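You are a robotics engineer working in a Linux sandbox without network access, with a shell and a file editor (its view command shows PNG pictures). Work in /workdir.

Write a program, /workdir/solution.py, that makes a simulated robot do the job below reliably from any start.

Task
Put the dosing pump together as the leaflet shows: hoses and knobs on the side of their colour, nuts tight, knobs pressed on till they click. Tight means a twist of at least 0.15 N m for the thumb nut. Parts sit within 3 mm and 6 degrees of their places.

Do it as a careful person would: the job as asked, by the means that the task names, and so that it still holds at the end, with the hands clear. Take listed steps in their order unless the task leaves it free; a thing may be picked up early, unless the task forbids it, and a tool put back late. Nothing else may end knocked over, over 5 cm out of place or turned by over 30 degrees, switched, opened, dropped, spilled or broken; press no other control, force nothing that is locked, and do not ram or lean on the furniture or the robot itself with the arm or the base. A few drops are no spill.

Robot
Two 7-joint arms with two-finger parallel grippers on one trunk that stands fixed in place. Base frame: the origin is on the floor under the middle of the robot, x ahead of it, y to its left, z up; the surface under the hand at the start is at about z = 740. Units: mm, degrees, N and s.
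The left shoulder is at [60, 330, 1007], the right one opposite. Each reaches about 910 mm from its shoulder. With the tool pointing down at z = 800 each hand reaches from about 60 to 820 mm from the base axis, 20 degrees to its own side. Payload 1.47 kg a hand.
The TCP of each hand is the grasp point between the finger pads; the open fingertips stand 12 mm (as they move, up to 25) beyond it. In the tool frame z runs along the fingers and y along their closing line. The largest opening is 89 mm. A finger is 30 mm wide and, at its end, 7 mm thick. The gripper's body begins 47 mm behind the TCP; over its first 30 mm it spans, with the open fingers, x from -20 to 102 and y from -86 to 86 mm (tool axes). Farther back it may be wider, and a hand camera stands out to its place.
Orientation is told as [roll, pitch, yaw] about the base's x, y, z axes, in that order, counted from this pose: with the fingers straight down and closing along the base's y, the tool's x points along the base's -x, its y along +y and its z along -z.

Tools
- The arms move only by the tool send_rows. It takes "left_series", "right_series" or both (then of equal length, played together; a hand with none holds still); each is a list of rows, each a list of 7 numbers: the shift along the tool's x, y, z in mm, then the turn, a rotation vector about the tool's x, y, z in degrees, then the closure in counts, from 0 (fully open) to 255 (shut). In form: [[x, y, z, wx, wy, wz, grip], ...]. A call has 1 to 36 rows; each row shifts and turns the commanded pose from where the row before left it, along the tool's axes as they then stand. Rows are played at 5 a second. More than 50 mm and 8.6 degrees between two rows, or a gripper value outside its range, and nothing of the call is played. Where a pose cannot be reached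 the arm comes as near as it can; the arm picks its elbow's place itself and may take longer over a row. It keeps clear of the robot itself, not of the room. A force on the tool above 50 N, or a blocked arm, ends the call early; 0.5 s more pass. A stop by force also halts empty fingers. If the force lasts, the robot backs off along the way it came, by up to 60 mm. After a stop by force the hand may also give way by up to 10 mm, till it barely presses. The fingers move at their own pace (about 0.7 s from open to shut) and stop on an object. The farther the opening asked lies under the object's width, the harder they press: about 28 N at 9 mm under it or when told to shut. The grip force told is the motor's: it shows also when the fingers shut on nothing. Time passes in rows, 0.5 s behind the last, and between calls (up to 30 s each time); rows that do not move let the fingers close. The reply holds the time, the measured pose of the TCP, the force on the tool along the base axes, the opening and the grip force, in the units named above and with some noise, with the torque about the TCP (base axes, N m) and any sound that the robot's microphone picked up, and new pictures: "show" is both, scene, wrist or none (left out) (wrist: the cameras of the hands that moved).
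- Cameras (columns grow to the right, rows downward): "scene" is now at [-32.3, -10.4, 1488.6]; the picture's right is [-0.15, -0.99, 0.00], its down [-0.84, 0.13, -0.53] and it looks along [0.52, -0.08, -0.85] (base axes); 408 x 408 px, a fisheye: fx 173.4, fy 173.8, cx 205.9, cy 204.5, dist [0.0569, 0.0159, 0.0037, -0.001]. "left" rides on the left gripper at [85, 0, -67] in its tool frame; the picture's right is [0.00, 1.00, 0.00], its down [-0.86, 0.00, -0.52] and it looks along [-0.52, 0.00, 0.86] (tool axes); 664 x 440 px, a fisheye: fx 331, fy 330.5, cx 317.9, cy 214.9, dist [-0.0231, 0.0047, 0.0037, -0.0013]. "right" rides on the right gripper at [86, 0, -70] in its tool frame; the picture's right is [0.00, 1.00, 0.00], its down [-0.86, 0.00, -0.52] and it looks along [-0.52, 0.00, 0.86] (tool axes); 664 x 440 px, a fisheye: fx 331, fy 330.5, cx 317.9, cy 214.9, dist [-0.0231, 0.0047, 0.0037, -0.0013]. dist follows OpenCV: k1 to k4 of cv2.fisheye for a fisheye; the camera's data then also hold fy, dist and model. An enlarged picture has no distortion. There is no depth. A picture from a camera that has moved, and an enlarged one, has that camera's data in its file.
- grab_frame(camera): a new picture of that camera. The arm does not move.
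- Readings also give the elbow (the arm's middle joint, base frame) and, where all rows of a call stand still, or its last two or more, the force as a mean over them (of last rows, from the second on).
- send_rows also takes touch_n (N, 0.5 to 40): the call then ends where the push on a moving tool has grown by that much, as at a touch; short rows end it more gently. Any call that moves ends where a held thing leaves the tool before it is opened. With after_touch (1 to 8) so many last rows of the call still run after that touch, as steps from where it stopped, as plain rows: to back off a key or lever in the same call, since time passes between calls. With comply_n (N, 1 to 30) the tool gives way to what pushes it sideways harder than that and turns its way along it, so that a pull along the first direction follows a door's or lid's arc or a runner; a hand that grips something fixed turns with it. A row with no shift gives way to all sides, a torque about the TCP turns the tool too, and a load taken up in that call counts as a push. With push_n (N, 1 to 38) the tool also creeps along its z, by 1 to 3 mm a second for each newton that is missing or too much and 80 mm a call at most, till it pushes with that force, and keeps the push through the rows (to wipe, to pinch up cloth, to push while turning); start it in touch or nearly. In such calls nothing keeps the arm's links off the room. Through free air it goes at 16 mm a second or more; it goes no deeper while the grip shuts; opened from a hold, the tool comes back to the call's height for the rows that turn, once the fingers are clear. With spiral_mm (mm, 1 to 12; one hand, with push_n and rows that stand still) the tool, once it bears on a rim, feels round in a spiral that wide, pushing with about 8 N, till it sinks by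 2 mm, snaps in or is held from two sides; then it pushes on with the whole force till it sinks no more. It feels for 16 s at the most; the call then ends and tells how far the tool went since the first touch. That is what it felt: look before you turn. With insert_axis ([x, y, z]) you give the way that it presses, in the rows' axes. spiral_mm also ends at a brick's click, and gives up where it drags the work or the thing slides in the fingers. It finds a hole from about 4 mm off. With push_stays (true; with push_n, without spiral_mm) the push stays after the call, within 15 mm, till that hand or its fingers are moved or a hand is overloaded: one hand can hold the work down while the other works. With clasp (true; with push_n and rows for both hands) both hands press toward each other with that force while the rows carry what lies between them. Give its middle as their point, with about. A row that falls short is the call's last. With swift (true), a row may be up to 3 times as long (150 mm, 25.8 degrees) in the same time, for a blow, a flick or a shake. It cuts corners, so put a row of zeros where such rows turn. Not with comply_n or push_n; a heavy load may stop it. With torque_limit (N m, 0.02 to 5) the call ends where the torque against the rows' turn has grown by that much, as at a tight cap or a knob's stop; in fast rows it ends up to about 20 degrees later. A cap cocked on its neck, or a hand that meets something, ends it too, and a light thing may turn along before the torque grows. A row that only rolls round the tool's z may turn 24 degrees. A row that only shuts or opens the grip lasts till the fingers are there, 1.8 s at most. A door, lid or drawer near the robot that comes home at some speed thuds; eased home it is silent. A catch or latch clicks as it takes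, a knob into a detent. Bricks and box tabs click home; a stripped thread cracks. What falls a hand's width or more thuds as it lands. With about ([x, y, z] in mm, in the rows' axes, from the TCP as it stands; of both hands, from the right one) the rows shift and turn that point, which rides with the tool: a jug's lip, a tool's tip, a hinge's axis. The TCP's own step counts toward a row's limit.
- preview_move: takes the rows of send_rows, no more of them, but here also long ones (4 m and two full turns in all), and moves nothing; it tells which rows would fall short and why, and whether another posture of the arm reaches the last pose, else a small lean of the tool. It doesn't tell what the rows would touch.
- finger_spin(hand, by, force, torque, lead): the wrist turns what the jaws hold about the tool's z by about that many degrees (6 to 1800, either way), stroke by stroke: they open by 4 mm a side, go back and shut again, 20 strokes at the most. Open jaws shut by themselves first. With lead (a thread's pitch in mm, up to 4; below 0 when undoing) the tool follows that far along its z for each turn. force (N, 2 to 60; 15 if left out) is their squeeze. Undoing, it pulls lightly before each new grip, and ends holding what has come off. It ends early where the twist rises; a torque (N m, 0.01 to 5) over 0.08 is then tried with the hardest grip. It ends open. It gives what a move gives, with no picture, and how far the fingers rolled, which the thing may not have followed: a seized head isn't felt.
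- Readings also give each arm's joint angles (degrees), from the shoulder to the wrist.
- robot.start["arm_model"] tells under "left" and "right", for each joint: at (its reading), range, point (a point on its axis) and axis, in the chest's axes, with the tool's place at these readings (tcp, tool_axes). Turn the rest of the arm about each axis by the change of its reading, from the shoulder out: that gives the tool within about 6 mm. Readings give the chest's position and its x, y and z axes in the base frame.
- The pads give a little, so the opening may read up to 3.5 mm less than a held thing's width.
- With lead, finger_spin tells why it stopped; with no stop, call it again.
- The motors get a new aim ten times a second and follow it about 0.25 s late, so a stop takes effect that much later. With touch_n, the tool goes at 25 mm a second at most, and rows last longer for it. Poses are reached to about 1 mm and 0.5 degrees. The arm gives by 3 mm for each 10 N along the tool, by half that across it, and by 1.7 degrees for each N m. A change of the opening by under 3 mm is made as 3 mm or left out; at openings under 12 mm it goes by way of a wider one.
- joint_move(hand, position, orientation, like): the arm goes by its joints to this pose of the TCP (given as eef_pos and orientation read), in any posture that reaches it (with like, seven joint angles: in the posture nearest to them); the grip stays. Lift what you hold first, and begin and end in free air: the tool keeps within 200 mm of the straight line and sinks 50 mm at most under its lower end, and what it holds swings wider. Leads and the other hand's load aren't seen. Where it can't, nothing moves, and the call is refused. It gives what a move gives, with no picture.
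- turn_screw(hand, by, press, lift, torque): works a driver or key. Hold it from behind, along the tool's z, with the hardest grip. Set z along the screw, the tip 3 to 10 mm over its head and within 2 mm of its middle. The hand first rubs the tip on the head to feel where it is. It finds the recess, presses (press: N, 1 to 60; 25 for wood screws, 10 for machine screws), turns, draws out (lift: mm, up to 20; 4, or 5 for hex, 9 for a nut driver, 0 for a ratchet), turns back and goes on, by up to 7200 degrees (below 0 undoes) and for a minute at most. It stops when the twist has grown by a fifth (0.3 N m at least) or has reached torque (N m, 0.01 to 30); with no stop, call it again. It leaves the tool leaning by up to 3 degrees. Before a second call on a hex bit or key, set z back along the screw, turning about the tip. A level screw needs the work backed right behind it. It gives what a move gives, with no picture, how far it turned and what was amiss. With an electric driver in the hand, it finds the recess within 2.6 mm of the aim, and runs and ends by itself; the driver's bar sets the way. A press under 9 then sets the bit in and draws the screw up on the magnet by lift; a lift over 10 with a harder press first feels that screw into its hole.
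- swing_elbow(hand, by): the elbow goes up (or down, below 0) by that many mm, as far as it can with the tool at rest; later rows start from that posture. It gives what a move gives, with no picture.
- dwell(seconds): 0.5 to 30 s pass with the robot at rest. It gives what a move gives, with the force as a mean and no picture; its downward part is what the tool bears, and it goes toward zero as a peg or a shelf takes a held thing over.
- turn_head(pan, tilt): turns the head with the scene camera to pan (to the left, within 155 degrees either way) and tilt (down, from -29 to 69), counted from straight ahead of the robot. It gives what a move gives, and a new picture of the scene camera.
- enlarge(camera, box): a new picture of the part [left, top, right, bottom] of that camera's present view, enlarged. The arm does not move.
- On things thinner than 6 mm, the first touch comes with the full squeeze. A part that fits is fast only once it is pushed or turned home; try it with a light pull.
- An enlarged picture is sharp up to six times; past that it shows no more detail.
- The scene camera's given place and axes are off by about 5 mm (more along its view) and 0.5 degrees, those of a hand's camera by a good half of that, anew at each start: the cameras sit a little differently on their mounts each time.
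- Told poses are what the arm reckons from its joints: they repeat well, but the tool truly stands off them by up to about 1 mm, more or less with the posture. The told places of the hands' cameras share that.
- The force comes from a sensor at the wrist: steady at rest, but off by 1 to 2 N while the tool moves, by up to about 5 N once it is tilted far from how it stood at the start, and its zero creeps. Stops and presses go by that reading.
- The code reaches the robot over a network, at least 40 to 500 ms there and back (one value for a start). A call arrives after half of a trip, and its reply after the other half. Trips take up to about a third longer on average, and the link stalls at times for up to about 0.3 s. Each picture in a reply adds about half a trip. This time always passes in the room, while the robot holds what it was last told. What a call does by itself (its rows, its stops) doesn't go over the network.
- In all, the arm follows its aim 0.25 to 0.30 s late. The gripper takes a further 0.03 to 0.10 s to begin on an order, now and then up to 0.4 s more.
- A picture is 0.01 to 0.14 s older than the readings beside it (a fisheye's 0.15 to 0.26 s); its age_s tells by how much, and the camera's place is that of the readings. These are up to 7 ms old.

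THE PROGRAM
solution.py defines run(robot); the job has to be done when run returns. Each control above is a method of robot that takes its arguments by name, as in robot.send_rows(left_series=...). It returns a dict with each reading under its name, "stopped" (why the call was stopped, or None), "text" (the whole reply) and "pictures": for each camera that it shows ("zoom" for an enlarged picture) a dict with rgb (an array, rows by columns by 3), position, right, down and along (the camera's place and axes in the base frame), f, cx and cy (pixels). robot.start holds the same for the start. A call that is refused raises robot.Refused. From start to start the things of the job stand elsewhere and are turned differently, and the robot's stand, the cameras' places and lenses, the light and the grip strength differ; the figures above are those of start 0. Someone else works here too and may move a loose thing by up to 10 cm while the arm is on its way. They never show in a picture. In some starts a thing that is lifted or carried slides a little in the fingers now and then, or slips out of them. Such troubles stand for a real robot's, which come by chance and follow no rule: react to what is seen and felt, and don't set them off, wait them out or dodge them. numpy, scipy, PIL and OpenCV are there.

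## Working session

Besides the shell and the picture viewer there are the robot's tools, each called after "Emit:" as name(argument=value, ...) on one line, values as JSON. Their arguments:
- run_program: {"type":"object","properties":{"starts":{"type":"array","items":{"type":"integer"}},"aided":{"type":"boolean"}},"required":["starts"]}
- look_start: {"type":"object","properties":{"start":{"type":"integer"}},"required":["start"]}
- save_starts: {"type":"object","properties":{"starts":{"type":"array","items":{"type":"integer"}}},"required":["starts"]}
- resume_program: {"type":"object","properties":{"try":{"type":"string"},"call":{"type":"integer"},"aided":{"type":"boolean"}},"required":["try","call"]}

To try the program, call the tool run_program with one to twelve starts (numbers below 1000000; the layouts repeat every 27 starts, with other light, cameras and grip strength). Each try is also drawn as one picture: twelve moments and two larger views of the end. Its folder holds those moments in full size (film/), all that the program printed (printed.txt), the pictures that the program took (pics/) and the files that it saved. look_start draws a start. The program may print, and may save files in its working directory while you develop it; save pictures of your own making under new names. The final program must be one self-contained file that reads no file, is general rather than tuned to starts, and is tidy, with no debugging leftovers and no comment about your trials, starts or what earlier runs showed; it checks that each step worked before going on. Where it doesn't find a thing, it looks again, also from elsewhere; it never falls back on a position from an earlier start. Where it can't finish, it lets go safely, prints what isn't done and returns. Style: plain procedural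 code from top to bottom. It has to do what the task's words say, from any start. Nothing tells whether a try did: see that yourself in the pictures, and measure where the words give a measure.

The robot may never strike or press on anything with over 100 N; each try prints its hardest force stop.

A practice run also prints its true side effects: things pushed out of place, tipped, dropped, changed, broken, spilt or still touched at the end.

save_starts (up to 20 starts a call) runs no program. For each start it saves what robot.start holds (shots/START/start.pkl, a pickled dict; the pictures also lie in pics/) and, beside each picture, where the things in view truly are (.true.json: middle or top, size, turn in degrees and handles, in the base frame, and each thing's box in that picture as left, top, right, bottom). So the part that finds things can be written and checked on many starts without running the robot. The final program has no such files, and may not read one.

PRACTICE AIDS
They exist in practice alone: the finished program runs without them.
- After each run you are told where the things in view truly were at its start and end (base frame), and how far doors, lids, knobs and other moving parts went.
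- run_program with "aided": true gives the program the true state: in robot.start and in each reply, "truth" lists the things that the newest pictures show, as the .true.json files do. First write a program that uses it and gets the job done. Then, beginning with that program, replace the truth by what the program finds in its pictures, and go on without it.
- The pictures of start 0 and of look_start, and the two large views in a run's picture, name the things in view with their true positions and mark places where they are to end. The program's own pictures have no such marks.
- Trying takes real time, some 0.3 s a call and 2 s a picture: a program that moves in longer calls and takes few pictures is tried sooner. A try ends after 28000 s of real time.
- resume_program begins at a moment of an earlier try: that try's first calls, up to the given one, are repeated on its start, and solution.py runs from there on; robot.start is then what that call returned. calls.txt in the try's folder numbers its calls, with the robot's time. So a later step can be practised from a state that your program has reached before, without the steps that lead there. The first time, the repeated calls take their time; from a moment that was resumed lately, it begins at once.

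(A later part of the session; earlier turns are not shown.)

```bash
cd /workdir; cat src/f_plan.py src/g_steps.py; cat dev/hooks.py
```

```text
# ---------------------------------------------------------------- choosing a grip

def grips(kind):
    """The ways to hold a part: (cost, the tool's pose in the part's frame, the width between the pads)."""
    spec = KINDS[kind]
    for aside, tilt, angle in product(spec.asides, spec.tilts, spec.headings):
        by_ends = kind == "hose" and angle % 180 == 90
        width, tip = (65, 12) if by_ends else (spec.width, spec.tip)
        cost = tilt / 4 + 3 * by_ends + 3 * (aside != spec.asides[0]) + 2 * (kind == "roller" and angle == 180)
        lean = turn(y=tilt) @ shift(z=finger_length(width)) @ FINGERS_DOWN
        # A roller is held off centre on the side away from the rotor's hub, whichever way the hand faces.
        stand = shift(aside) @ turn(z=angle) if kind == "roller" else turn(z=angle) @ shift(aside)
        yield cost, raised(stand @ lean, tip + 14 * np.sin(np.radians(tilt))), width


def obstacles(but=None):
    """Points on the pump, the trays and the loose parts."""
    points = [apply(job.pump, PUMP_TOPS)] + [apply(tray, rectangle(128, 118, 9)) for tray in job.trays]
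    if but is not None and floor_at(but.pose) == DECK:
        points = [apply(job.pump @ part.seat, part.tops) for part in job.fitted
                  if not encloses(part.shape, job.pump @ part.seat, but.pose)]
    points += [apply(part.pose, part.tops) for part in job.loose if part is not but]
    return np.vstack(points + [np.zeros((1, 3))])


def clearance(tool, opening, points):
    """The least gap between the points and the space that the hand sweeps on its way in."""
    x, y, z = apply(inverse(tool), points).T
    tip = finger_length(opening)
    gaps = [np.maximum.reduce([x0 - x, x - x1, np.abs(y) - half, z - depth]) for x0, x1, half, depth in (
        (-15, 15, opening / 2 + 9, tip), (-15, 15, opening / 2 + 26, tip - 24), (-20, 20, opening / 2 + 45, tip - 45),
        (-40, 105, 60, -47))]
    return float(np.min(gaps))


def strain(hand, tool):
    """How awkward a pose is for the arm."""
    stretch, twist = arm_figures(hand, tool)
    return (twist / 100) ** 2 + max(stretch - 600, 0) / 15


def ways(part, goal):
    """The ways to take the part and to hold it at the goal."""
    spec, points = KINDS[part.kind], obstacles(part)
    points = points[np.linalg.norm(points[:, :2] - part.pose[:2, 3], axis=1) < 160]
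    for hand, (cost, grip, width) in product(HANDS, grips(part.kind)):
        over = raised(goal, spec.entry + HOVER) @ grip
        if not reaches(hand, over):
            continue
        for spin in spec.spins:
            tool = part.pose @ turn(z=spin) @ grip
            if not reaches(hand, raised(tool, SECOND_LOOK)):
                continue
            for slack in (14, 6):
                gap = clearance(tool, width + slack, points) if len(points) else 9
                if gap > 0.5:
                    total = cost + strain(hand, over) + strain(hand, tool) + max(5 - gap, 0) + (14 - slack) / 2
                    total += sum(6 for old in job.failed if apart(old, tool) < 12 and old[:3, 0] @ tool[:3, 0] > 0.8)
                    yield SimpleNamespace(cost=total, hand=hand, grip=grip, spin=spin, width=width,
                                          opening=width + slack)


def best_way(part, goal, among=None):
    return min(islice(ways(part, goal), among), key=lambda way: way.cost, default=None)


def empty_seats(kind):
    """The seats that still want a part of this kind: [(the side's colour, pose in the pump's frame)]."""
    if kind == "roller":
        seats = [(colour, HEAD[colour] @ turn(z=angle) @ shift(-14, 0, 3)) for colour in SIDE for angle in (0, 180)]
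    else:
        base = {"hose": SOCKET, "knob": KNOB_SHAFT}.get(kind, HEAD)
        seats = [(colour, raised(base[colour], 42 if kind == "nut" else 0)) for colour in SIDE]
    taken = [part.seat for part in job.fitted if part.kind == kind]
    return [(colour, seat) for colour, seat in seats if all(apart(seat, other) > 5 for other in taken)]


def moves(kind, pump, among=None):
    """Which loose part of this kind goes to which seat, and how: the way is None where no hand can do it."""
    parts, seats = [part for part in job.loose if part.kind == kind], empty_seats(kind)
    table = np.empty((len(parts), len(seats)), object)
    for (i, part), (j, (colour, seat)) in product(enumerate(parts), enumerate(seats)):
        suits = part.colour in (None, colour)
        way = best_way(part, pump @ seat, among) if suits else None
        cost = way.cost if way else 1e3 if suits else 1e6
        table[i, j] = SimpleNamespace(part=part, side=colour, seat=seat, way=way, cost=cost)
    return table[linear_sum_assignment([[move.cost for move in row] for row in table])].tolist()


def best_draw():
    """The shortest shift of the pump that brings its seats within reach, clear of the trays."""
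    rims = np.vstack([apply(tray, rectangle(130, 120, 0)) for tray in job.trays])
    best = (np.inf, np.eye(4))
    for length, angle in [(0, 0), *product(range(15, 121, 15), (180, 160, 200, 140, 220))]:
        draw = slide(angle, length)
        if length >= best[0]:
            break
        path = [apply(inverse(slide(angle, way) @ job.pump), rims) for way in (length / 2, length, length + 6)]
        if length == 0 or np.abs(np.vstack(path)[:, :2] / [121, 86]).max(1).min() > 1:
            stuck = sum(move.way is None for kind in KINDS for move in moves(kind, draw @ job.pump, 1))
            best = min(best, (length + DETOUR * stuck, draw), key=lambda entry: entry[0])
    return best[1]


# ---------------------------------------------------------------- handling

def approach(hand, tool):
    """Takes the tool through free air to above the pose."""
    take_turn(hand)
    jump(hand, at_height(tool, TRAVEL_Z))


def draw_pump(draw):
    """Slides the pump over the table, holding it by the frame of a hose socket."""
    options = [(hand, SOCKET[colour] @ turn(z=angle) @ shift(z=2 + finger_length(17)) @ FINGERS_DOWN)
               for hand, colour, angle in product(HANDS, SIDE, (0, 180))]
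    options = [(hand, grip) for hand, grip in options if reaches(hand, raised(job.pump @ grip, SECOND_LOOK))]
    if not options:
        raise Trouble("the pump is out of reach")
    hand, grip = min(options, key=lambda option: strain(option[0], job.pump @ option[1]))
    approach(hand, job.pump @ grip)
    set_fingers(hand, 27)
    if sight_pump(hand, level(grip @ FINGERS_DOWN)):
        line(hand, within_reach(hand, at_height(job.pump @ grip, LOOK_Z)))
        line(hand, raised(job.pump @ grip, SECOND_LOOK), step=15, settle=2)
        if sight_pump(hand, level(grip @ FINGERS_DOWN)) and line(hand, job.pump @ grip, step=3, touch_n=6):
            set_fingers(hand, 0)
            if abs(reading(hand, "opening") - 17) < 3:
                start = tool_pose(hand)
                line(hand, shift(*draw[:3, 3] * (1 + 6 / apart(draw, np.eye(4)))) @ job.aim[hand], step=4, touch_n=25)
                job.pump = shift(*(tool_pose(hand) - start)[:2, 3]) @ job.pump
                line(hand, tool_pose(hand))
            let_go(hand, 27)
    spot_pump(hand, 120)
    note("drawn", draw[:3, 3].round(), job.pump[:3, 3].round(), round(heading(job.pump[:3, 0])))


def lose(part, near, why):
    """Gives up the belief in where a part is."""
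    print(f"A {part.kind} {why}.")
    note("LOST", part.kind, near[:3, 3].round(), why)
    job.held, part.pose = None, None
    raise Lost(near)


def holding():
    return reading(job.held.hand, "opening") > job.held.width - 4


def check_hold():
    if not holding():
        lose(job.held.part, tool_pose(job.held.hand), "slipped out of the fingers")


def grasp(part, way):
    """Grips the part, looking at it from high above and again from close by; tells whether that worked."""
    hand = way.hand
    approach(hand, part.pose @ way.grip)
    set_fingers(hand, way.opening)
    if not sight_loose(hand, part, 5):
        return False
    line(hand, within_reach(hand, at_height(part.pose @ way.grip, LOOK_Z)))
    line(hand, within_reach(hand, raised(part.pose @ way.grip, SECOND_LOOK)), step=20, settle=3)
    if not sight_loose(hand, part, 1.5):
        return False
    take_bearings(hand)
    line(hand, part.pose @ way.grip, step=3, touch_n=5, settle=1)
    miss = (inverse(tool_pose(hand)) @ part.pose @ way.grip)[:3, 3]
    if np.linalg.norm(miss) > 3:
        note("blocked", miss.round(1))
        return False
    set_fingers(hand, 0)
    note("grip", reading(hand, "opening"), reading(hand, "gripper_force"), reading(hand, "wrist_force"), miss.round(1))
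    in_hand = shift(miss[0], 0, miss[2]) @ inverse(way.grip)
    job.held = SimpleNamespace(hand=hand, part=part, width=way.width, pose=in_hand)
    if abs(reading(hand, "opening") - way.width) > 2.5 or not sight_held():
        let_go(hand, max(way.opening, reading(hand, "opening") + 6))
    return job.held is not None


def pick(part, way):
    """Takes the part and lifts it clear of what it stood on."""
    part.pose = part.pose @ turn(z=way.spin)
    if not grasp(part, way):
        job.failed.append(part.pose @ way.grip)
        lose(part, part.pose, "could not be taken where it was last seen")
    lift = SECOND_LOOK + (25 if floor_at(part.pose) == DECK else 0)
    line(way.hand, within_reach(way.hand, raised(job.aim[way.hand], lift)), step=12)
    check_hold()


def carry(goal, height):
    """Carries the held part to that height over the goal."""
    hand = job.held.hand
    tool = raised(goal, height) @ inverse(job.held.pose)
    rise(hand)
    check_hold()
    jump(hand, at_height(tool, TRAVEL_Z))
    check_hold()
    line(hand, within_reach(hand, tool), step=15, settle=1)


def offset(goal):
    """Where the held part is, in the goal's frame."""
    return (inverse(goal) @ tool_pose(job.held.hand) @ job.held.pose)[:3, 3]


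def let_go(hand, opening):
    set_fingers(hand, opening)
    job.held = None
    line(hand, within_reach(hand, raised(job.aim[hand], 25)), step=10)
    take_bearings(hand)


def put_down(place):
    """Sets the held part down on a tray or on the table."""
    held = job.held
    carry(place, 35)
    check_hold()
    line(held.hand, raised(place, -6) @ inverse(held.pose), step=2, touch_n=4)
    note("put down", offset(place).round(1))
    let_go(held.hand, held.width + 6)
    held.part.pose = held.part.home = place


def set_aside(move):
    """Makes a move possible that no hand can do: sets its part down in front of the pump, turned as
    needed, or else the part next to it."""
    points = obstacles()
    places = [shift(x, y, TABLE) for x, y in product((420, 360, 300), (0, 130, -130))]
    places = [place for place in places if np.linalg.norm(points[:, :2] - place[:2, 3], axis=1).min() > 85]
    near = [part for part in job.loose if apart(part.pose, move.part.pose) < 110]
    for part in sorted(near, key=lambda part: apart(part.pose, move.part.pose))[:3]:
        options = []
        for place in (place @ turn(z=angle) for place, angle in product(places[:2], range(0, 360, 60))):
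            way = onward = best_way(part, place, 60)
            if part is move.part:
                onward = best_way(SimpleNamespace(kind=part.kind, pose=place), job.pump @ move.seat, 60)
            if way and onward:
                options.append((way.cost + onward.cost, way, place))
        if options:
            _, way, place = min(options, key=lambda option: option[0])
            note("== aside", part.kind, way.hand, place[:3, 3].round())
            pick(part, way)
            put_down(place)
            return
    raise Trouble(f"no hand can bring a {move.part.kind} to its seat")


def insert(seat):
    """Lowers the held part onto its seat, feeling for the way in; tells whether it went in or slipped out there."""
    held = job.held
    hand, spec = held.hand, KINDS[held.part.kind]
    for _ in range(3):
        carry(job.pump @ seat, spec.entry + HOVER)
        if not holding():
            return True
        sight_held()
        if not sight_pump(hand, seat, placed(as_hider(held.part.shape, 9), tool_pose(hand) @ held.pose)):
            spot_pump(hand, 120)
            continue
        goal = job.pump @ seat
        home_in(hand, raised(goal, spec.entry + 4) @ inverse(held.pose), step=5)
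        note("lined", offset(goal).round(2))
        line(hand, raised(goal, spec.rest - 6) @ inverse(held.pose), step=2, touch_n=5)
        note("down", offset(goal).round(2), reading(hand, "wrist_force"))
        for _ in range(2):
            x, y, z = offset(goal)
            if holding() and z > spec.rest + 2 and np.hypot(x, y) < 3:
                send(hand, [[0] * 6] * 5, push_n=9, spiral_mm=3, insert_axis=(-held.pose[:3, 2]).tolist())
                take_bearings(hand)
                note("spiral", offset(goal).round(2), reading(hand, "wrist_force"))
        x, y, z = offset(goal)
        if not holding() or z < spec.rest + 2.5 and np.hypot(x, y) < 5:
            line(hand, tool_pose(hand))
            return True
        line(hand, raised(job.aim[hand], spec.entry + HOVER - z), step=6)
    return False


def look_at_seat(hand, part, seat, height):
    """Backs off and measures the pump, and the part that should stand `height` over its seat."""
    line(hand, within_reach(hand, at_height(job.aim[hand], LOOK_Z)), step=15)
    set_fingers(hand, 70)
    stand = inverse(job.pump) @ job.aim[hand]
    for _ in range(2):
        if sight_pump(hand, seat, placed(as_hider(part.shape, 9), raised(job.pump @ seat, height))):
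            break
        spot_pump(hand, 120)
        approach(hand, job.pump @ stand)
        line(hand, within_reach(hand, job.pump @ stand), settle=2)
    return sight_seated(hand, part, seat, height)


def over_seat(hand, seat, height, tips):
    """The tool, turned as it is now, with this point of it at that height over the seat."""
    return shift(*raised(job.pump @ seat, height)[:3, 3] - apply(job.aim[hand], tips)) @ job.aim[hand]


def tighten(hand, part, seat, height):
    """Screws down the nut that stands `height` over its seat; tells whether it is tight and down."""
    for attempt in range(3):
        set_fingers(hand, 36)
        tool = over_seat(hand, seat, height, [0, 0, finger_length(24)])
        home_in(hand, raised(tool, 18), step=10)
        twist = ""
        if line(hand, tool, step=4, touch_n=6):
            if attempt and height > 1.5:
                call("finger_spin", hand=hand, by=-180, force=30, lead=-1.0)
            for _ in range(6):
                twist = call("finger_spin", hand=hand, by=1800, force=15, torque=NUT_TORQUE, lead=1.0)["stopped"] or ""
                note("spun", (tool_pose(hand) - tool)[:3, 3].round(1), reading(hand, "wrist_force"))
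                if twist:
                    break
            job.aim[hand] = tool_pose(hand)
        let_go(hand, 38)
        pose = look_at_seat(hand, part, seat, 0)
        if pose is None:
            lose(part, job.pump @ seat, "is not on its seat")
        height = max(pose[2, 3], 0)
        if height < 1.5 and "rose to the torque" in twist:
            return True
    return False


def press_home(hand, seat):
    """Presses on the knob with the shut fingers; tells whether it clicked."""
    set_fingers(hand, 0)
    leans = job.aim[hand][2, 2] > -np.cos(np.radians(5))
    tool = over_seat(hand, seat, 18, [-9 if leans else 0, 0, finger_length(0)])
    line(hand, raised(tool, 12), step=10)
    for force in (26, 32, 38):
        line(hand, raised(tool, -30), step=2, touch_n=force)
        note("pressed", (tool_pose(hand) - tool)[:3, 3].round(1), reading(hand, "wrist_force"))
        line(hand, raised(tool, 12), step=8)
        if any("snap" in sound or "click" in sound for sound in job.heard):
            return True
    return False


def install(move):
    """Takes a part to its seat and makes it fast there."""
    part, seat, hand, spec = move.part, move.seat, move.way.hand, KINDS[move.part.kind]
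    note("== install", part.kind, move.side, hand, part.pose[:3, 3].round(), move.way.spin, np.round(rotvec(move.way.grip @ FINGERS_DOWN)), move.way.opening, move.cost)
    pick(part, move.way)
    job.heard.clear()
    if not insert(seat):
        put_down(part.home)
        return
    let_go(hand, move.way.width + 8)
    pose = look_at_seat(hand, part, seat, spec.rest)
    if pose is None:
        lose(part, job.pump @ seat, "is not on its seat")
    part.pose = job.pump @ seat @ pose
    if pose[2, 3] > spec.rest + (4 if part.kind == "roller" else 2.3):
        return
    if part.kind == "nut" and not tighten(hand, part, seat, spec.rest):
        raise Trouble("a nut did not get tight")
    if part.kind == "knob" and not press_home(hand, seat):
        raise Trouble("a knob did not click")
    part.seat = seat
    job.loose = [other for other in job.loose if other is not part]
    job.fitted.append(part)


def install_all(kind):
    """Fits the parts of one kind, trying again where one was lost or would not go in."""
    for _ in range(len(empty_seats(kind)) + 10):
        if not empty_seats(kind):
            return
        # The hand that is out already goes on while it has work.
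        move = min(moves(kind, job.pump), key=lambda move: move.cost + 10 * (not move.way or job.parked[move.way.hand]))
        try:
            if move.way:
                install(move)
            else:
                set_aside(move)
        except Lost as lost:
            search(lost.args[0])
    if empty_seats(kind):
        raise Trouble(f"a {kind} would not go to its seat")


# ---------------------------------------------------------------- the job

def begin(robot):
    start = robot.start
    job.robot, job.reply, job.lens = robot, start, dict(start["pictures"])
    chest = np.array(start["chest position"]), np.array(start["chest axes"])
    job.shoulder = {hand: chest[0] + np.array(start["arm_model"][hand]["point"][0]) @ chest[1] for hand in HANDS}
    job.drift = {hand: np.eye(4) for hand in HANDS}
    job.aim = {hand: tool_pose(hand) for hand in HANDS}
    job.mount = {hand: inverse(tool_pose(hand)) @ camera_pose(job.lens[hand]) for hand in HANDS}
    job.mount_error = {camera: np.eye(4) for camera in job.lens}
    job.closure, job.parked, job.balance = dict.fromkeys(HANDS, 0), dict.fromkeys(HANDS, False), {}
    job.held = None
    job.trays, job.loose, job.fitted, job.failed, job.heard = [], [], [], [], []


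def run(robot):
    begin(robot)
    try:
        survey()
        for _ in range(3):
            draw = best_draw()
            if draw[:3, 3].any():
                draw_pump(draw)
        for kind in KINDS:
            install_all(kind)
        print("The pump is put together.")
    except (Trouble, robot.Refused) as trouble:
        print(f"Stopped: {trouble}. Not fitted:", ", ".join(kind for kind in KINDS for _ in empty_seats(kind)))
    if job.held:
        with suppress(Lost):
            put_down(job.held.part.home)
    for hand in HANDS:
        park(hand)


# ---- dev hooks
import pickle, os, sys, traceback
def note(*a):
    with open('log.txt','a') as f: print(f"[{job.reply['clock']:.0f}|{_calls[0]}]",*[(round(float(x),2) if isinstance(x,(float,np.floating)) else x) for x in a],file=f)
np.set_printoptions(suppress=True,linewidth=200)
_calls=[0]; _last={}
def _dump(o):
    with open('views.pkl','ab') as f: pickle.dump(o,f)
_enlarge=enlarge
def enlarge(camera,frame):
    v=_enlarge(camera,frame); v.id=_calls[0]
    jpg=cv2.imencode('.jpg',v.lens['rgb'][...,::-1],[cv2.IMWRITE_JPEG_QUALITY,97,cv2.IMWRITE_JPEG_SAMPLING_FACTOR,cv2.IMWRITE_JPEG_SAMPLING_FACTOR_444])[1].tobytes()
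    _dump(dict(t='view',id=v.id,camera=camera,lens={k:x for k,x in v.lens.items() if k!='rgb'},jpg=jpg,balance=job.balance[camera],err=job.mount_error[camera],
               tool=getattr(v,'tool',None),clock=job.reply['clock'],truth=_last.get('truth'),pump=getattr(job,'pump',None),
               opening=float(reading(camera,'opening')) if camera in HANDS else 0,
               held=(job.held.part.kind,job.held.part.colour,job.held.pose) if job.held else None,
               fitted=[(p.kind,p.colour,p.seat) for p in job.fitted],loose=[(p.kind,p.colour,p.pose) for p in job.loose]))
    return v
_fit=fit
def fit(view,shape,guess,spread,reach=3.0,frame=np.eye(4),heights=(0,)):
    pose,share=_fit(view,shape,guess,spread,reach,frame,heights)
    fr=sys._getframe(1)
    while fr.f_code.co_name.startswith('<'): fr=fr.f_back
    p=fr.f_locals.get('part') or getattr(fr.f_locals.get('held'),'part',None)
    _dump(dict(t='fit',id=view.id,by=fr.f_code.co_name,kind=p.kind if p else 'pump',colour=p.colour if p else None,shape=shape,hiders=view.hiders,guess=guess,spread=spread,reach=reach,frame=frame,heights=heights,pose=pose,share=share))
    return pose,share
def extra():
    std=('clock','left_','right_','chest','head pan','right joints','left joints')
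    return [l for l in job.reply['text'].split('\n') if not l.startswith(std)]
_call=call
def call(tool,**a):
    _calls[0]+=1
    try: r=_call(tool,**a)
    except job.robot.Refused as e: note('   REFUSED',tool,e); raise
    _last['truth']=r.get('truth')
    if 'left_eef_pos' in r and tool not in('enlarge','grab_frame'):
        e=[l[:150] for l in extra() if 'picture' not in l and '.png' not in l]
        e=[l for l in e if 'changed by as much as was asked' not in l]
        if e: note('   >',tool,e)
    return r
```

```bash
cd /workdir; cat dev/lean.py; cat dev/drops.py; cat dev/cv2t.py; ls runs | tail -30
```

```text
exec(open('/workdir/dev/rp.py').read())
for run in sorted(glob.glob('/workdir/runs/028*')):
    V,F=load(run); seen=set(); cnt={}
    for f in F:
        if f['by']!='sight_loose' or f['id'] in seen or f['kind'] in ROUND: continue
        seen.add(f['id']); o=f['v']
        old=max(g['share'] for g in F if g['id']==f['id'])
        mid=apply(f['guess'],corners_of(f['shape'],np.eye(4)).mean(0))
        tr=[t for t in o['truth'] if f['kind'] in t['name'] and np.linalg.norm(np.array(t['centre'][:2])-mid[:2])<45]
        t=tr[0] if tr else None
        if old>0.75: continue
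        key=(f['kind'],tuple(t['centre']) if t else None); cnt[key]=cnt.get(key,0)+1
        if cnt[key]>(3 if t and t['tilt']<40 else 1): continue
        job.pump=o['pump']; job.trays=[]
        part=SimpleNamespace(kind=f['kind'],shape=f['shape'],tops=tops(f['shape']),pose=f['guess'])
        t0=time.time(); pose,share=fit_loose(mkview(o,f['hiders']),part,f['reach'])
        c=corners_of(f['shape'],pose); c=(c.min(0)+c.max(0))/2
        print(run[-3:],f['id'],f['kind'],f['reach'],f'old {old:.2f} new {share:.2f} tilt {np.degrees(np.arccos(pose[2,2])):.0f}',c.round(),'true',t and (t['centre'],t['tilt']),f'{time.time()-t0:.1f}s',flush=True)

_st={'done':[]}
_carry=carry
def carry(goal,height):
    part=job.held.part; hand=job.held.hand
    if sys._getframe(1).f_code.co_name!='insert' or any(p is part for p in _st['done']): return _carry(goal,height)
    _st['done'].append(part); rng=_st['rng']
    tool=raised(goal,height)@inverse(job.held.pose)
    f=rng.uniform(-0.45,1.0)
    if f<0: a,b,f,step=job.aim[hand],within_reach(hand,at_height(job.aim[hand],TRAVEL_Z)),-f/0.45,30
    else:
        rise(hand); a=job.aim[hand]; b=within_reach(hand,shift(*(tool-a)[:2,3])@a); step=35
    way=(inverse(a)@b)[:3,3]; n=int(np.ceil(np.linalg.norm(way)/step)); k=min(int(f*n),n-1)
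    op=int((88.8-job.held.width-7)/0.3484)
    rows=[[*map(float,way/n),0.,0.,0.,op if i>=k else 255] for i in range(n)]
    r=call('send_rows',**{f'{hand}_series':rows}); job.aim[hand]=tool_pose(hand)
    set_fingers(hand,0); call('dwell',seconds=1.0)
    note('FORCED DROP',part.kind,k,n,(a[:3,3]+(b-a)[:3,3]*k/n).round())
    check_hold()
_search=search
def search(near=None):
    if near is not None:
        part=[p for p in job.loose if p.pose is None][0]
        v=overview(nearer_hand(near),near); tr=[t for t in _last['truth'] or [] if part.kind in t['name']]
        others=[p.pose for p in job.loose if p.pose is not None and p.kind==part.kind]+[job.pump@p.seat for p in job.fitted if p.kind==part.kind]
        tr=[t for t in tr if all(np.linalg.norm(o[:2,3]-t['centre'][:2])>25 for o in others)]
        note('TRUTH',part.kind,v.id,[(t['centre'],t['yaw'],t['tilt']) for t in tr])
    _search(near)
def run(robot):
    begin(robot); survey()
    _st['rng']=np.random.default_rng(int(job.pump[0,3]*1000))
    for _ in range(3):
        draw=best_draw()
        if draw[:3,3].any(): draw_pump(draw)
    for kind in ('rotor','hose','cover'):
        for _ in range(2):
            try: install_all(kind)
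            except Trouble as t:
                note('FAILED',kind,t); print('FAILED',kind,t)
                if job.held: put_down(job.held.part.home)
                bad=[p for p in job.loose if p.kind==kind and any(p is d for d in _st['done'])]
                job.loose=[p for p in job.loose if p.pose is not None and not any(p is b for b in bad)]
                if not any(p.kind==kind for p in job.loose): break
                _st['left']=1
                try:
                    mv=min(moves(kind,job.pump),key=lambda m:m.cost)
                    for _ in range(4):
                        try:
                            install(mv); break
                        except Lost as lost:
                            search(lost.args[0]); mv=min(moves(kind,job.pump),key=lambda m:m.cost)
                except Exception as t: note('FAILED2',kind,t); print('FAILED2',kind,t)
                job.loose=[p for p in job.loose if p.pose is not None and p.kind!=kind]
                break
    for hand in HANDS: park(hand)
exec(open('/workdir/dev/rp.py').read())
import re,collections
S=collections.defaultdict(list)
for run in sorted(glob.glob('/workdir/runs/0[12]*/views.pkl'))[5:]:
    run=run[:-10]
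    t=open(run+'/log.txt').read() if glob.glob(run+'/log.txt') else ''
    fs=re.findall(r'found (\w+) (\w+) \[(.*?)\]',t)[:14]
    if len(fs)<14: continue
    V={}
    with open(run+'/views.pkl','rb') as f:
        while True:
            try: o=pickle.load(f)
            except EOFError: break
            if o['t']=='view':
                if o['id']>60 or o.get('loose'): break
                V[o['id']]=o
    py=np.mean([float(f[2].split()[1]) for f in fs])
    for cam in HANDS:
        o=[V[i] for i in V if V[i]['camera']==cam][-1]
        mine=[(k,None if c=='None' else c,np.array([float(x) for x in p.split()])) for k,c,p in fs if (float(p.split()[1])>py)==(cam=='left')]
        for mode in (0,1):
            v=mkview(o)
            if mode:
                sm=cv2.GaussianBlur(v.rgb,(0,0),2)+1; b=np.median(sm[...,1:2]/sm,axis=(0,1)); v.rgb=v.rgb*b
                S['bal'].append((round(float(np.log(b[0]/b[2])),2),run[-3:]+cam[0]))
            mid=np.mean([p for _,_,p in mine],0)
            r=spot(v,'tray',None,shift(mid[0],mid[1],TRAY),60); S[('tray',mode)].append((round(r[0][0],2) if r else 0,run[-3:]+cam[0]))
            for k,c,p in mine:
                r=spot(v,k,c,shift(p[0],p[1],TRAY),8)
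                S[(k+str(c or ''),mode)].append((round(r[0][0],2) if r else 0,run[-3:]+cam[0]))
for k in sorted(S,key=str): v=sorted(S[k]); print(k,*[f'{a}@{b}' for a,b in v[:5]],'med',v[len(v)//2][0],'max',v[-1])
025_start65
025_start67
025_start68
025_start70
025_start71
026_start135
026_start136
026_start137
026_start138
026_start139
026_start140
026_start141
026_start142
026_start143
026_start144
026_start145
026_start147
027_start126
027_start129
027_start56
027_start68
027_start70
028_start0
028_start10
028_start2
028_start3
028_start4
028_start5
028_start6
028_start9
```

```bash
cd /workdir; cat dev/lie.py; cat dev/rp.py; cat dev/r5.py; cat dev/st.py
```

```text
exec(open('/workdir/dev/rp.py').read())
def bulk(part):
    shape=[s for s in part.shape if s[1] not in ('dark','steel',None)]
    if part.kind=='cover': shape=shape+wall(36.5,38.9,29,0,29,'clear')
    return shape
def attitudes():
    for tilt in range(0,181,20):
        sides=np.linspace(0,360,int(18*np.sin(np.radians(tilt))+1.01),endpoint=False)
        for side,yaw in product(sides,range(0,360,20)):
            yield turn(z=yaw)@turn(x=tilt)@turn(z=side)
def guess_lies(view,shape,place):
    cell,z=2.0,place[2,3]+15
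    axis=np.arange(-100,101,cell)
    maps=colour_maps(view,place[:2,3],axis,z)
    blob=(2*np.max([maps[c] for _,c,_ in shape],axis=0)-1).astype(np.float32)
    corners=np.vstack([s[0] for s in shape]); middle=(corners.min(0)+corners.max(0))/2
    ends=np.cumsum([len(s[0]) for s in shape])[:-1]
    camera=eye(view)[:3,3]; found=[]
    for att in attitudes():
        pose=att@shift(*-middle); pose=shift(*place[:2,3],place[2,3]-apply(pose,corners)[:,2].min())@pose
        rays=apply(pose,corners)-camera
        cells=((camera+rays*(z-camera[2])/rays[:,2:])[:,:2]-place[:2,3])/cell+30
        kernel=np.zeros((61,61),np.float32)
        for solid in np.split(np.round(cells[:,::-1]*16).astype(np.int32),ends): cv2.fillConvexPoly(kernel,cv2.convexHull(solid),1,shift=4)
        sc=cv2.matchTemplate(blob,kernel,cv2.TM_CCORR); i,j=np.unravel_index(sc.argmax(),sc.shape)
        found.append((sc[i,j],shift(axis[i+30],axis[j+30])@pose))
    found.sort(key=lambda e:-e[0])
    return found,blob,shift(*middle)
ims=[]
for run in sorted(glob.glob('/workdir/runs/028*')):
    V,F=load(run); seen=set(); cnt={}
    for f in F:
        if f['by']!='sight_loose' or f['id'] in seen or f['kind'] in ROUND: continue
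        seen.add(f['id']); o=f['v']
        mid=apply(f['guess'],corners_of(f['shape'],np.eye(4)).mean(0))
        tr=[t for t in o['truth'] if f['kind'] in t['name'] and np.linalg.norm(np.array(t['centre'][:2])-mid[:2])<45]
        if not tr or tr[0]['tilt']<5 or f['reach']<5: continue
        t=tr[0]; key=(f['kind'],tuple(t['centre'])); cnt[key]=cnt.get(key,0)+1
        if cnt[key]>1: continue
        part=SimpleNamespace(kind=f['kind'],shape=f['shape']); shape=bulk(part); view=mkview(o,f['hiders'])
        t0=time.time(); found,blob,middle=guess_lies(view,shape,shift(*mid[:2],f['guess'][2,3])); t1=time.time()
        fits=[fit(view,shape,g,[4,4,4,8,8,8],5,middle) for _,g in found[:24]]
        k=int(np.argmax([x[1] for x in fits])); pose,share=fits[k]
        tilt=lambda p:np.degrees(np.arccos(p[2,2]))
        other=max([s for p,s in fits if np.degrees(np.arccos(np.clip(p[:3,2]@pose[:3,2],-1,1)))>25],default=0)
        print(run[-3:],f['id'],f['kind'],f'rank {k} share {share:.2f} (other {other:.2f}) tilt {tilt(pose):.0f} true',t['tilt'],(pose@middle)[:3,3].round(),t['centre'],f'{t1-t0:.1f}s {time.time()-t1:.1f}s',flush=True)
        im=draw(view,shape,pose,f"{run[-2:]} #{f['id']} {share:.2f} {tilt(pose):.0f}/{t['tilt']}",380); im[:101,:101]=(blob[...,None]*127+127).astype(np.uint8); ims.append(im)
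sheet(ims,5)
import sys; sys.path.insert(0,'/workdir/dev')
import glob,pickle,time
for f in sorted(glob.glob('/workdir/src/[a-y]_*.py')): exec(compile(open(f).read(),f,'exec'))
np.set_printoptions(suppress=True,linewidth=200)
def note(*a): pass
job.mount_error={}
def load(run):
    V={};F=[]
    with open(run+'/views.pkl','rb') as f:
        while True:
            try: o=pickle.load(f)
            except EOFError: break
            o['run']=run
            if o['t']=='view': V[o['id']]=o
            else: o['v']=V[o['id']]; F.append(o)
    return V,F
def mkview(o,hiders=None):
    rgb=cv2.imdecode(np.frombuffer(o['jpg'],np.uint8),1)[...,::-1]
    lens=dict(o['lens'],rgb=rgb); job.mount_error[o['camera']]=o['err']
    v=SimpleNamespace(camera=o['camera'],lens=lens,told=camera_pose(lens),rgb=rgb.astype(np.float32)*o['balance'],planes={},tool=o['tool'],hiders=[])
    v.hiders=list(hiders) if hiders is not None else (placed(finger_shape(o['opening']),o['tool']) if o['tool'] is not None else [])
    return v
def draw(v,shape,pose,text='',size=460,crop=None):
    im=np.clip(255*(v.rgb/np.percentile(v.rgb,98))**.7*.9,0,255).astype(np.uint8).copy()
    if shape is not None:
        for pts,n,c in outline(v,shape,pose):
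            for p in project(v.lens,apply(inverse(eye(v))@pose,pts)): cv2.circle(im,tuple((p*16).astype(int)),14,(0,255,0),-1,cv2.LINE_AA,4)
    if crop: im=im[crop[1]:crop[3],crop[0]:crop[2]]
    im=cv2.resize(im,(size,size),interpolation=cv2.INTER_AREA)
    cv2.putText(im,text,(5,size-8),0,.5,(255,255,0),1,cv2.LINE_AA)
    return im
def sheet(ims,cols=4,out='/workdir/v.png'):
    while len(ims)%cols: ims.append(np.zeros_like(ims[0]))
    cv2.imwrite(out,np.vstack([np.hstack(ims[i:i+cols]) for i in range(0,len(ims),cols)])[...,::-1])
def six(T): return np.r_[T[:3,3],rotvec(T)].round(2)
def show(f,size=460): return draw(mkview(f['v'],f['hiders']),f['shape'],f['pose'],f"{f['run'][-7:]} #{f['id']} {f['by'][6:]} {f['share']:.2f}",size)
exec(open('/workdir/dev/rp.py').read())
ims=[]
for spec in sys.argv[2:]:
    run,ids=spec.split(':'); V,F=load('runs/'+run)
    for i in ids.split(','):
        plain=i.endswith('p'); i=int(i.rstrip('p'))
        fs=[f for f in F if f['id']==i]
        if plain or not fs: ims.append(draw(mkview(V[i]),None,None,f'{run[-7:]} #{i}',int(sys.argv[1])))
        else: ims.append(show(max(fs,key=lambda f:f['share']),int(sys.argv[1])))
sheet(ims,min(len(ims),1920//int(sys.argv[1])))
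import re,sys,glob,collections,numpy as np
S=collections.defaultdict(list)
for d in sys.argv[1:]:
  for run in sorted(glob.glob(f'runs/{d}*')):
    ev=[]
    for l in open(run+'/log.txt'):
        m=re.match(r'\[(\d+)\|(\d+)\] (loose|held|seated|pump)( \w+)?.* ([\d.]+)$',l.strip())
        if m:
            k=m[3]+(m[4] or '')
            if m[3]=='loose': k+=' '+l.split()[3]
            S[k].append((float(m[5]),run[-3:].strip('t'),int(m[2])))
        if re.search('LOST|blocked|REFUSED|aside|put down|drawn',l): ev.append(l.strip())
    t=open(run+'/log.txt').read()
    print(run,'spirals',t.count('] spiral'),'installs',t.count('== install'),'last',t.strip().split('\n')[-1][:12],ev[:6])
for k in sorted(S):
    v=sorted(S[k]); print(f'{k:18s} n={len(v):3d} med={v[len(v)//2][0]:.2f}',' '.join(f'{a}@{b}#{c}' for a,b,c in v[:6]))
```

```bash
cd /workdir; sed -i "s/if f\['by'\]!='sight_loose'/if f['by'] not in ('sight_loose','best_of','fit_loose')/" dev/lean.py dev/lie.py; (time python dev/lean.py) 2>&1 | tail -50
```

```text
rt0 114 rotor 5 old 0.28 new 0.93 tilt 22 [542.  28. 809.] true ([541.0, 33.0, 812.0], 22) 0.4s
rt0 147 rotor 5 old 0.29 new 0.86 tilt 22 [542.  29. 810.] true ([541.0, 33.0, 812.0], 22) 0.4s
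rt0 203 rotor 5 old 0.32 new 0.94 tilt 22 [542.  29. 809.] true ([541.0, 33.0, 812.0], 22) 0.4s
rt0 500 cover 5 old 0.06 new 0.06 tilt 0 [651. -28. 775.] true None 0.3s
t10 224 hose 5 old 0.36 new 0.61 tilt 13 [633.  59. 765.] true ([632.0, 57.0, 750.0], 162) 1.2s
t10 412 hose 5 old 0.22 new 0.22 tilt 8 [649.   1. 802.] true None 1.3s
rt2 116 rotor 5 old 0.23 new 0.48 tilt 15 [ 656. -103.  818.] true ([651.0, -107.0, 807.0], 117) 0.4s
rt2 340 hose 5 old 0.34 new 0.62 tilt 9 [638.  71. 772.] true ([637.0, 63.0, 749.0], 163) 1.2s
rt2 855 cover 5 old 0.25 new 0.42 tilt 27 [ 650. -246.  776.] true ([655.0, -248.0, 765.0], 149) 0.3s
rt3 135 rotor 5 old 0.71 new 0.70 tilt 0 [ 523. -172.  752.] true ([522.0, -173.0, 752.0], 0) 0.1s
rt3 138 rotor 1.5 old 0.57 new 0.59 tilt 0 [ 523. -172.  752.] true ([522.0, -173.0, 752.0], 0) 0.4s
rt3 156 rotor 5 old 0.29 new 0.31 tilt 8 [574.  44. 807.] true ([574.0, 48.0, 810.0], 108) 0.4s
rt3 294 hose 5 old 0.39 new 0.97 tilt 7 [ 657. -262.  757.] true ([658.0, -264.0, 759.0], 7) 1.2s
rt3 303 hose 5 old 0.47 new 0.96 tilt 7 [ 658. -262.  757.] true ([658.0, -264.0, 759.0], 7) 1.2s
rt3 335 hose 5 old 0.47 new 0.99 tilt 7 [ 657. -262.  757.] true ([658.0, -264.0, 759.0], 7) 1.2s
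rt4 273 hose 5 old 0.09 new 0.10 tilt 0 [ 621. -169.  752.] true ([624.0, -167.0, 773.0], 63) 1.2s
rt6 70 rotor 1.5 old 0.31 new 0.33 tilt 0 [522. 130. 756.] true ([535.0, 155.0, 756.0], 0) 0.5s
rt6 282 hose 5 old 0.12 new 0.07 tilt 2 [481.  -9. 801.] true None 1.3s
rt9 97 rotor 5 old 0.20 new 0.21 tilt 0 [ 587. -304.  756.] true ([599.0, -302.0, 758.0], 121) 0.4s
rt9 385 hose 5 old 0.37 new 0.97 tilt 18 [687.  61. 756.] true ([692.0, 66.0, 763.0], 18) 1.3s
rt9 403 hose 5 old 0.24 new 0.93 tilt 19 [687.  62. 757.] true ([692.0, 66.0, 763.0], 18) 1.3s
rt9 441 hose 5 old 0.36 new 0.96 tilt 18 [688.  61. 756.] true ([692.0, 66.0, 763.0], 18) 1.2s
rt9 567 hose 5 old 0.22 new 0.22 tilt 7 [ 503. -105.  803.] true None 1.2s
rt9 650 cover 1.5 old 0.06 new 0.06 tilt 0 [732. 252. 779.] true None 0.3s
rt9 726 cover 5 old 0.43 new 0.89 tilt 13 [ 680. -251.  780.] true ([686.0, -256.0, 770.0], 12) 0.3s
rt9 735 cover 5 old 0.37 new 0.88 tilt 13 [ 680. -251.  779.] true ([686.0, -256.0, 770.0], 12) 0.3s
rt9 744 cover 5 old 0.42 new 0.89 tilt 12 [ 680. -251.  779.] true ([686.0, -256.0, 770.0], 12) 0.4s

real	0m21.203s
user	0m21.051s
sys	0m0.316s
```

```bash
cd /workdir; (time python dev/cv2t.py) 2>&1 | grep -v ", 0)" | cut -c1-170
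```

```text
('cover', 1) 1.51@t61l 1.52@t71l 1.53@t58l 1.53@t60l 1.53@t69l med 1.58 max (1.6, 't92r')
('hoseblue', 1) 0.99@t65r 1.0@122r 1.0@124r 1.0@128r 1.0@129r med 1.01 max (1.03, 't81r')
('hoseyellow', 1) 1.01@t65l 1.01@t92l 1.03@122l 1.03@132l 1.03@134l med 1.05 max (1.07, 't91l')
('knobblue', 1) 1.0@115r 1.0@122r 1.0@124r 1.0@125r 1.0@126r med 1.0 max (1.0, 't94r')
('knobyellow', 1) 1.0@115l 1.0@122l 1.0@124l 1.0@125l 1.0@126l med 1.0 max (1.0, 't94l')
('nut', 1) 0.91@126l 0.91@126l 0.95@t57r 0.95@t69r 0.95@t81l med 1.0 max (1.0, 't94r')
('roller', 1) 1.0@115l 1.0@115l 1.0@115r 1.0@115r 1.0@122l med 1.0 max (1.0, 't94r')
('rotor', 1) 0.9@132l 0.92@128r 0.93@t79r 0.94@t79r 0.94@t81l med 1.02 max (1.11, 't59r')
('tray', 1) 0.99@t68r 0.99@t68r 1.0@115l 1.0@115r 1.0@122l med 1.0 max (1.0, 't94r')
bal -0.06@128r -0.06@t68r -0.06@t68r -0.05@t56r -0.05@t69r med -0.0 max (0.13, 't70l')

real	2m37.603s
user	2m37.312s
sys	0m0.359s
```

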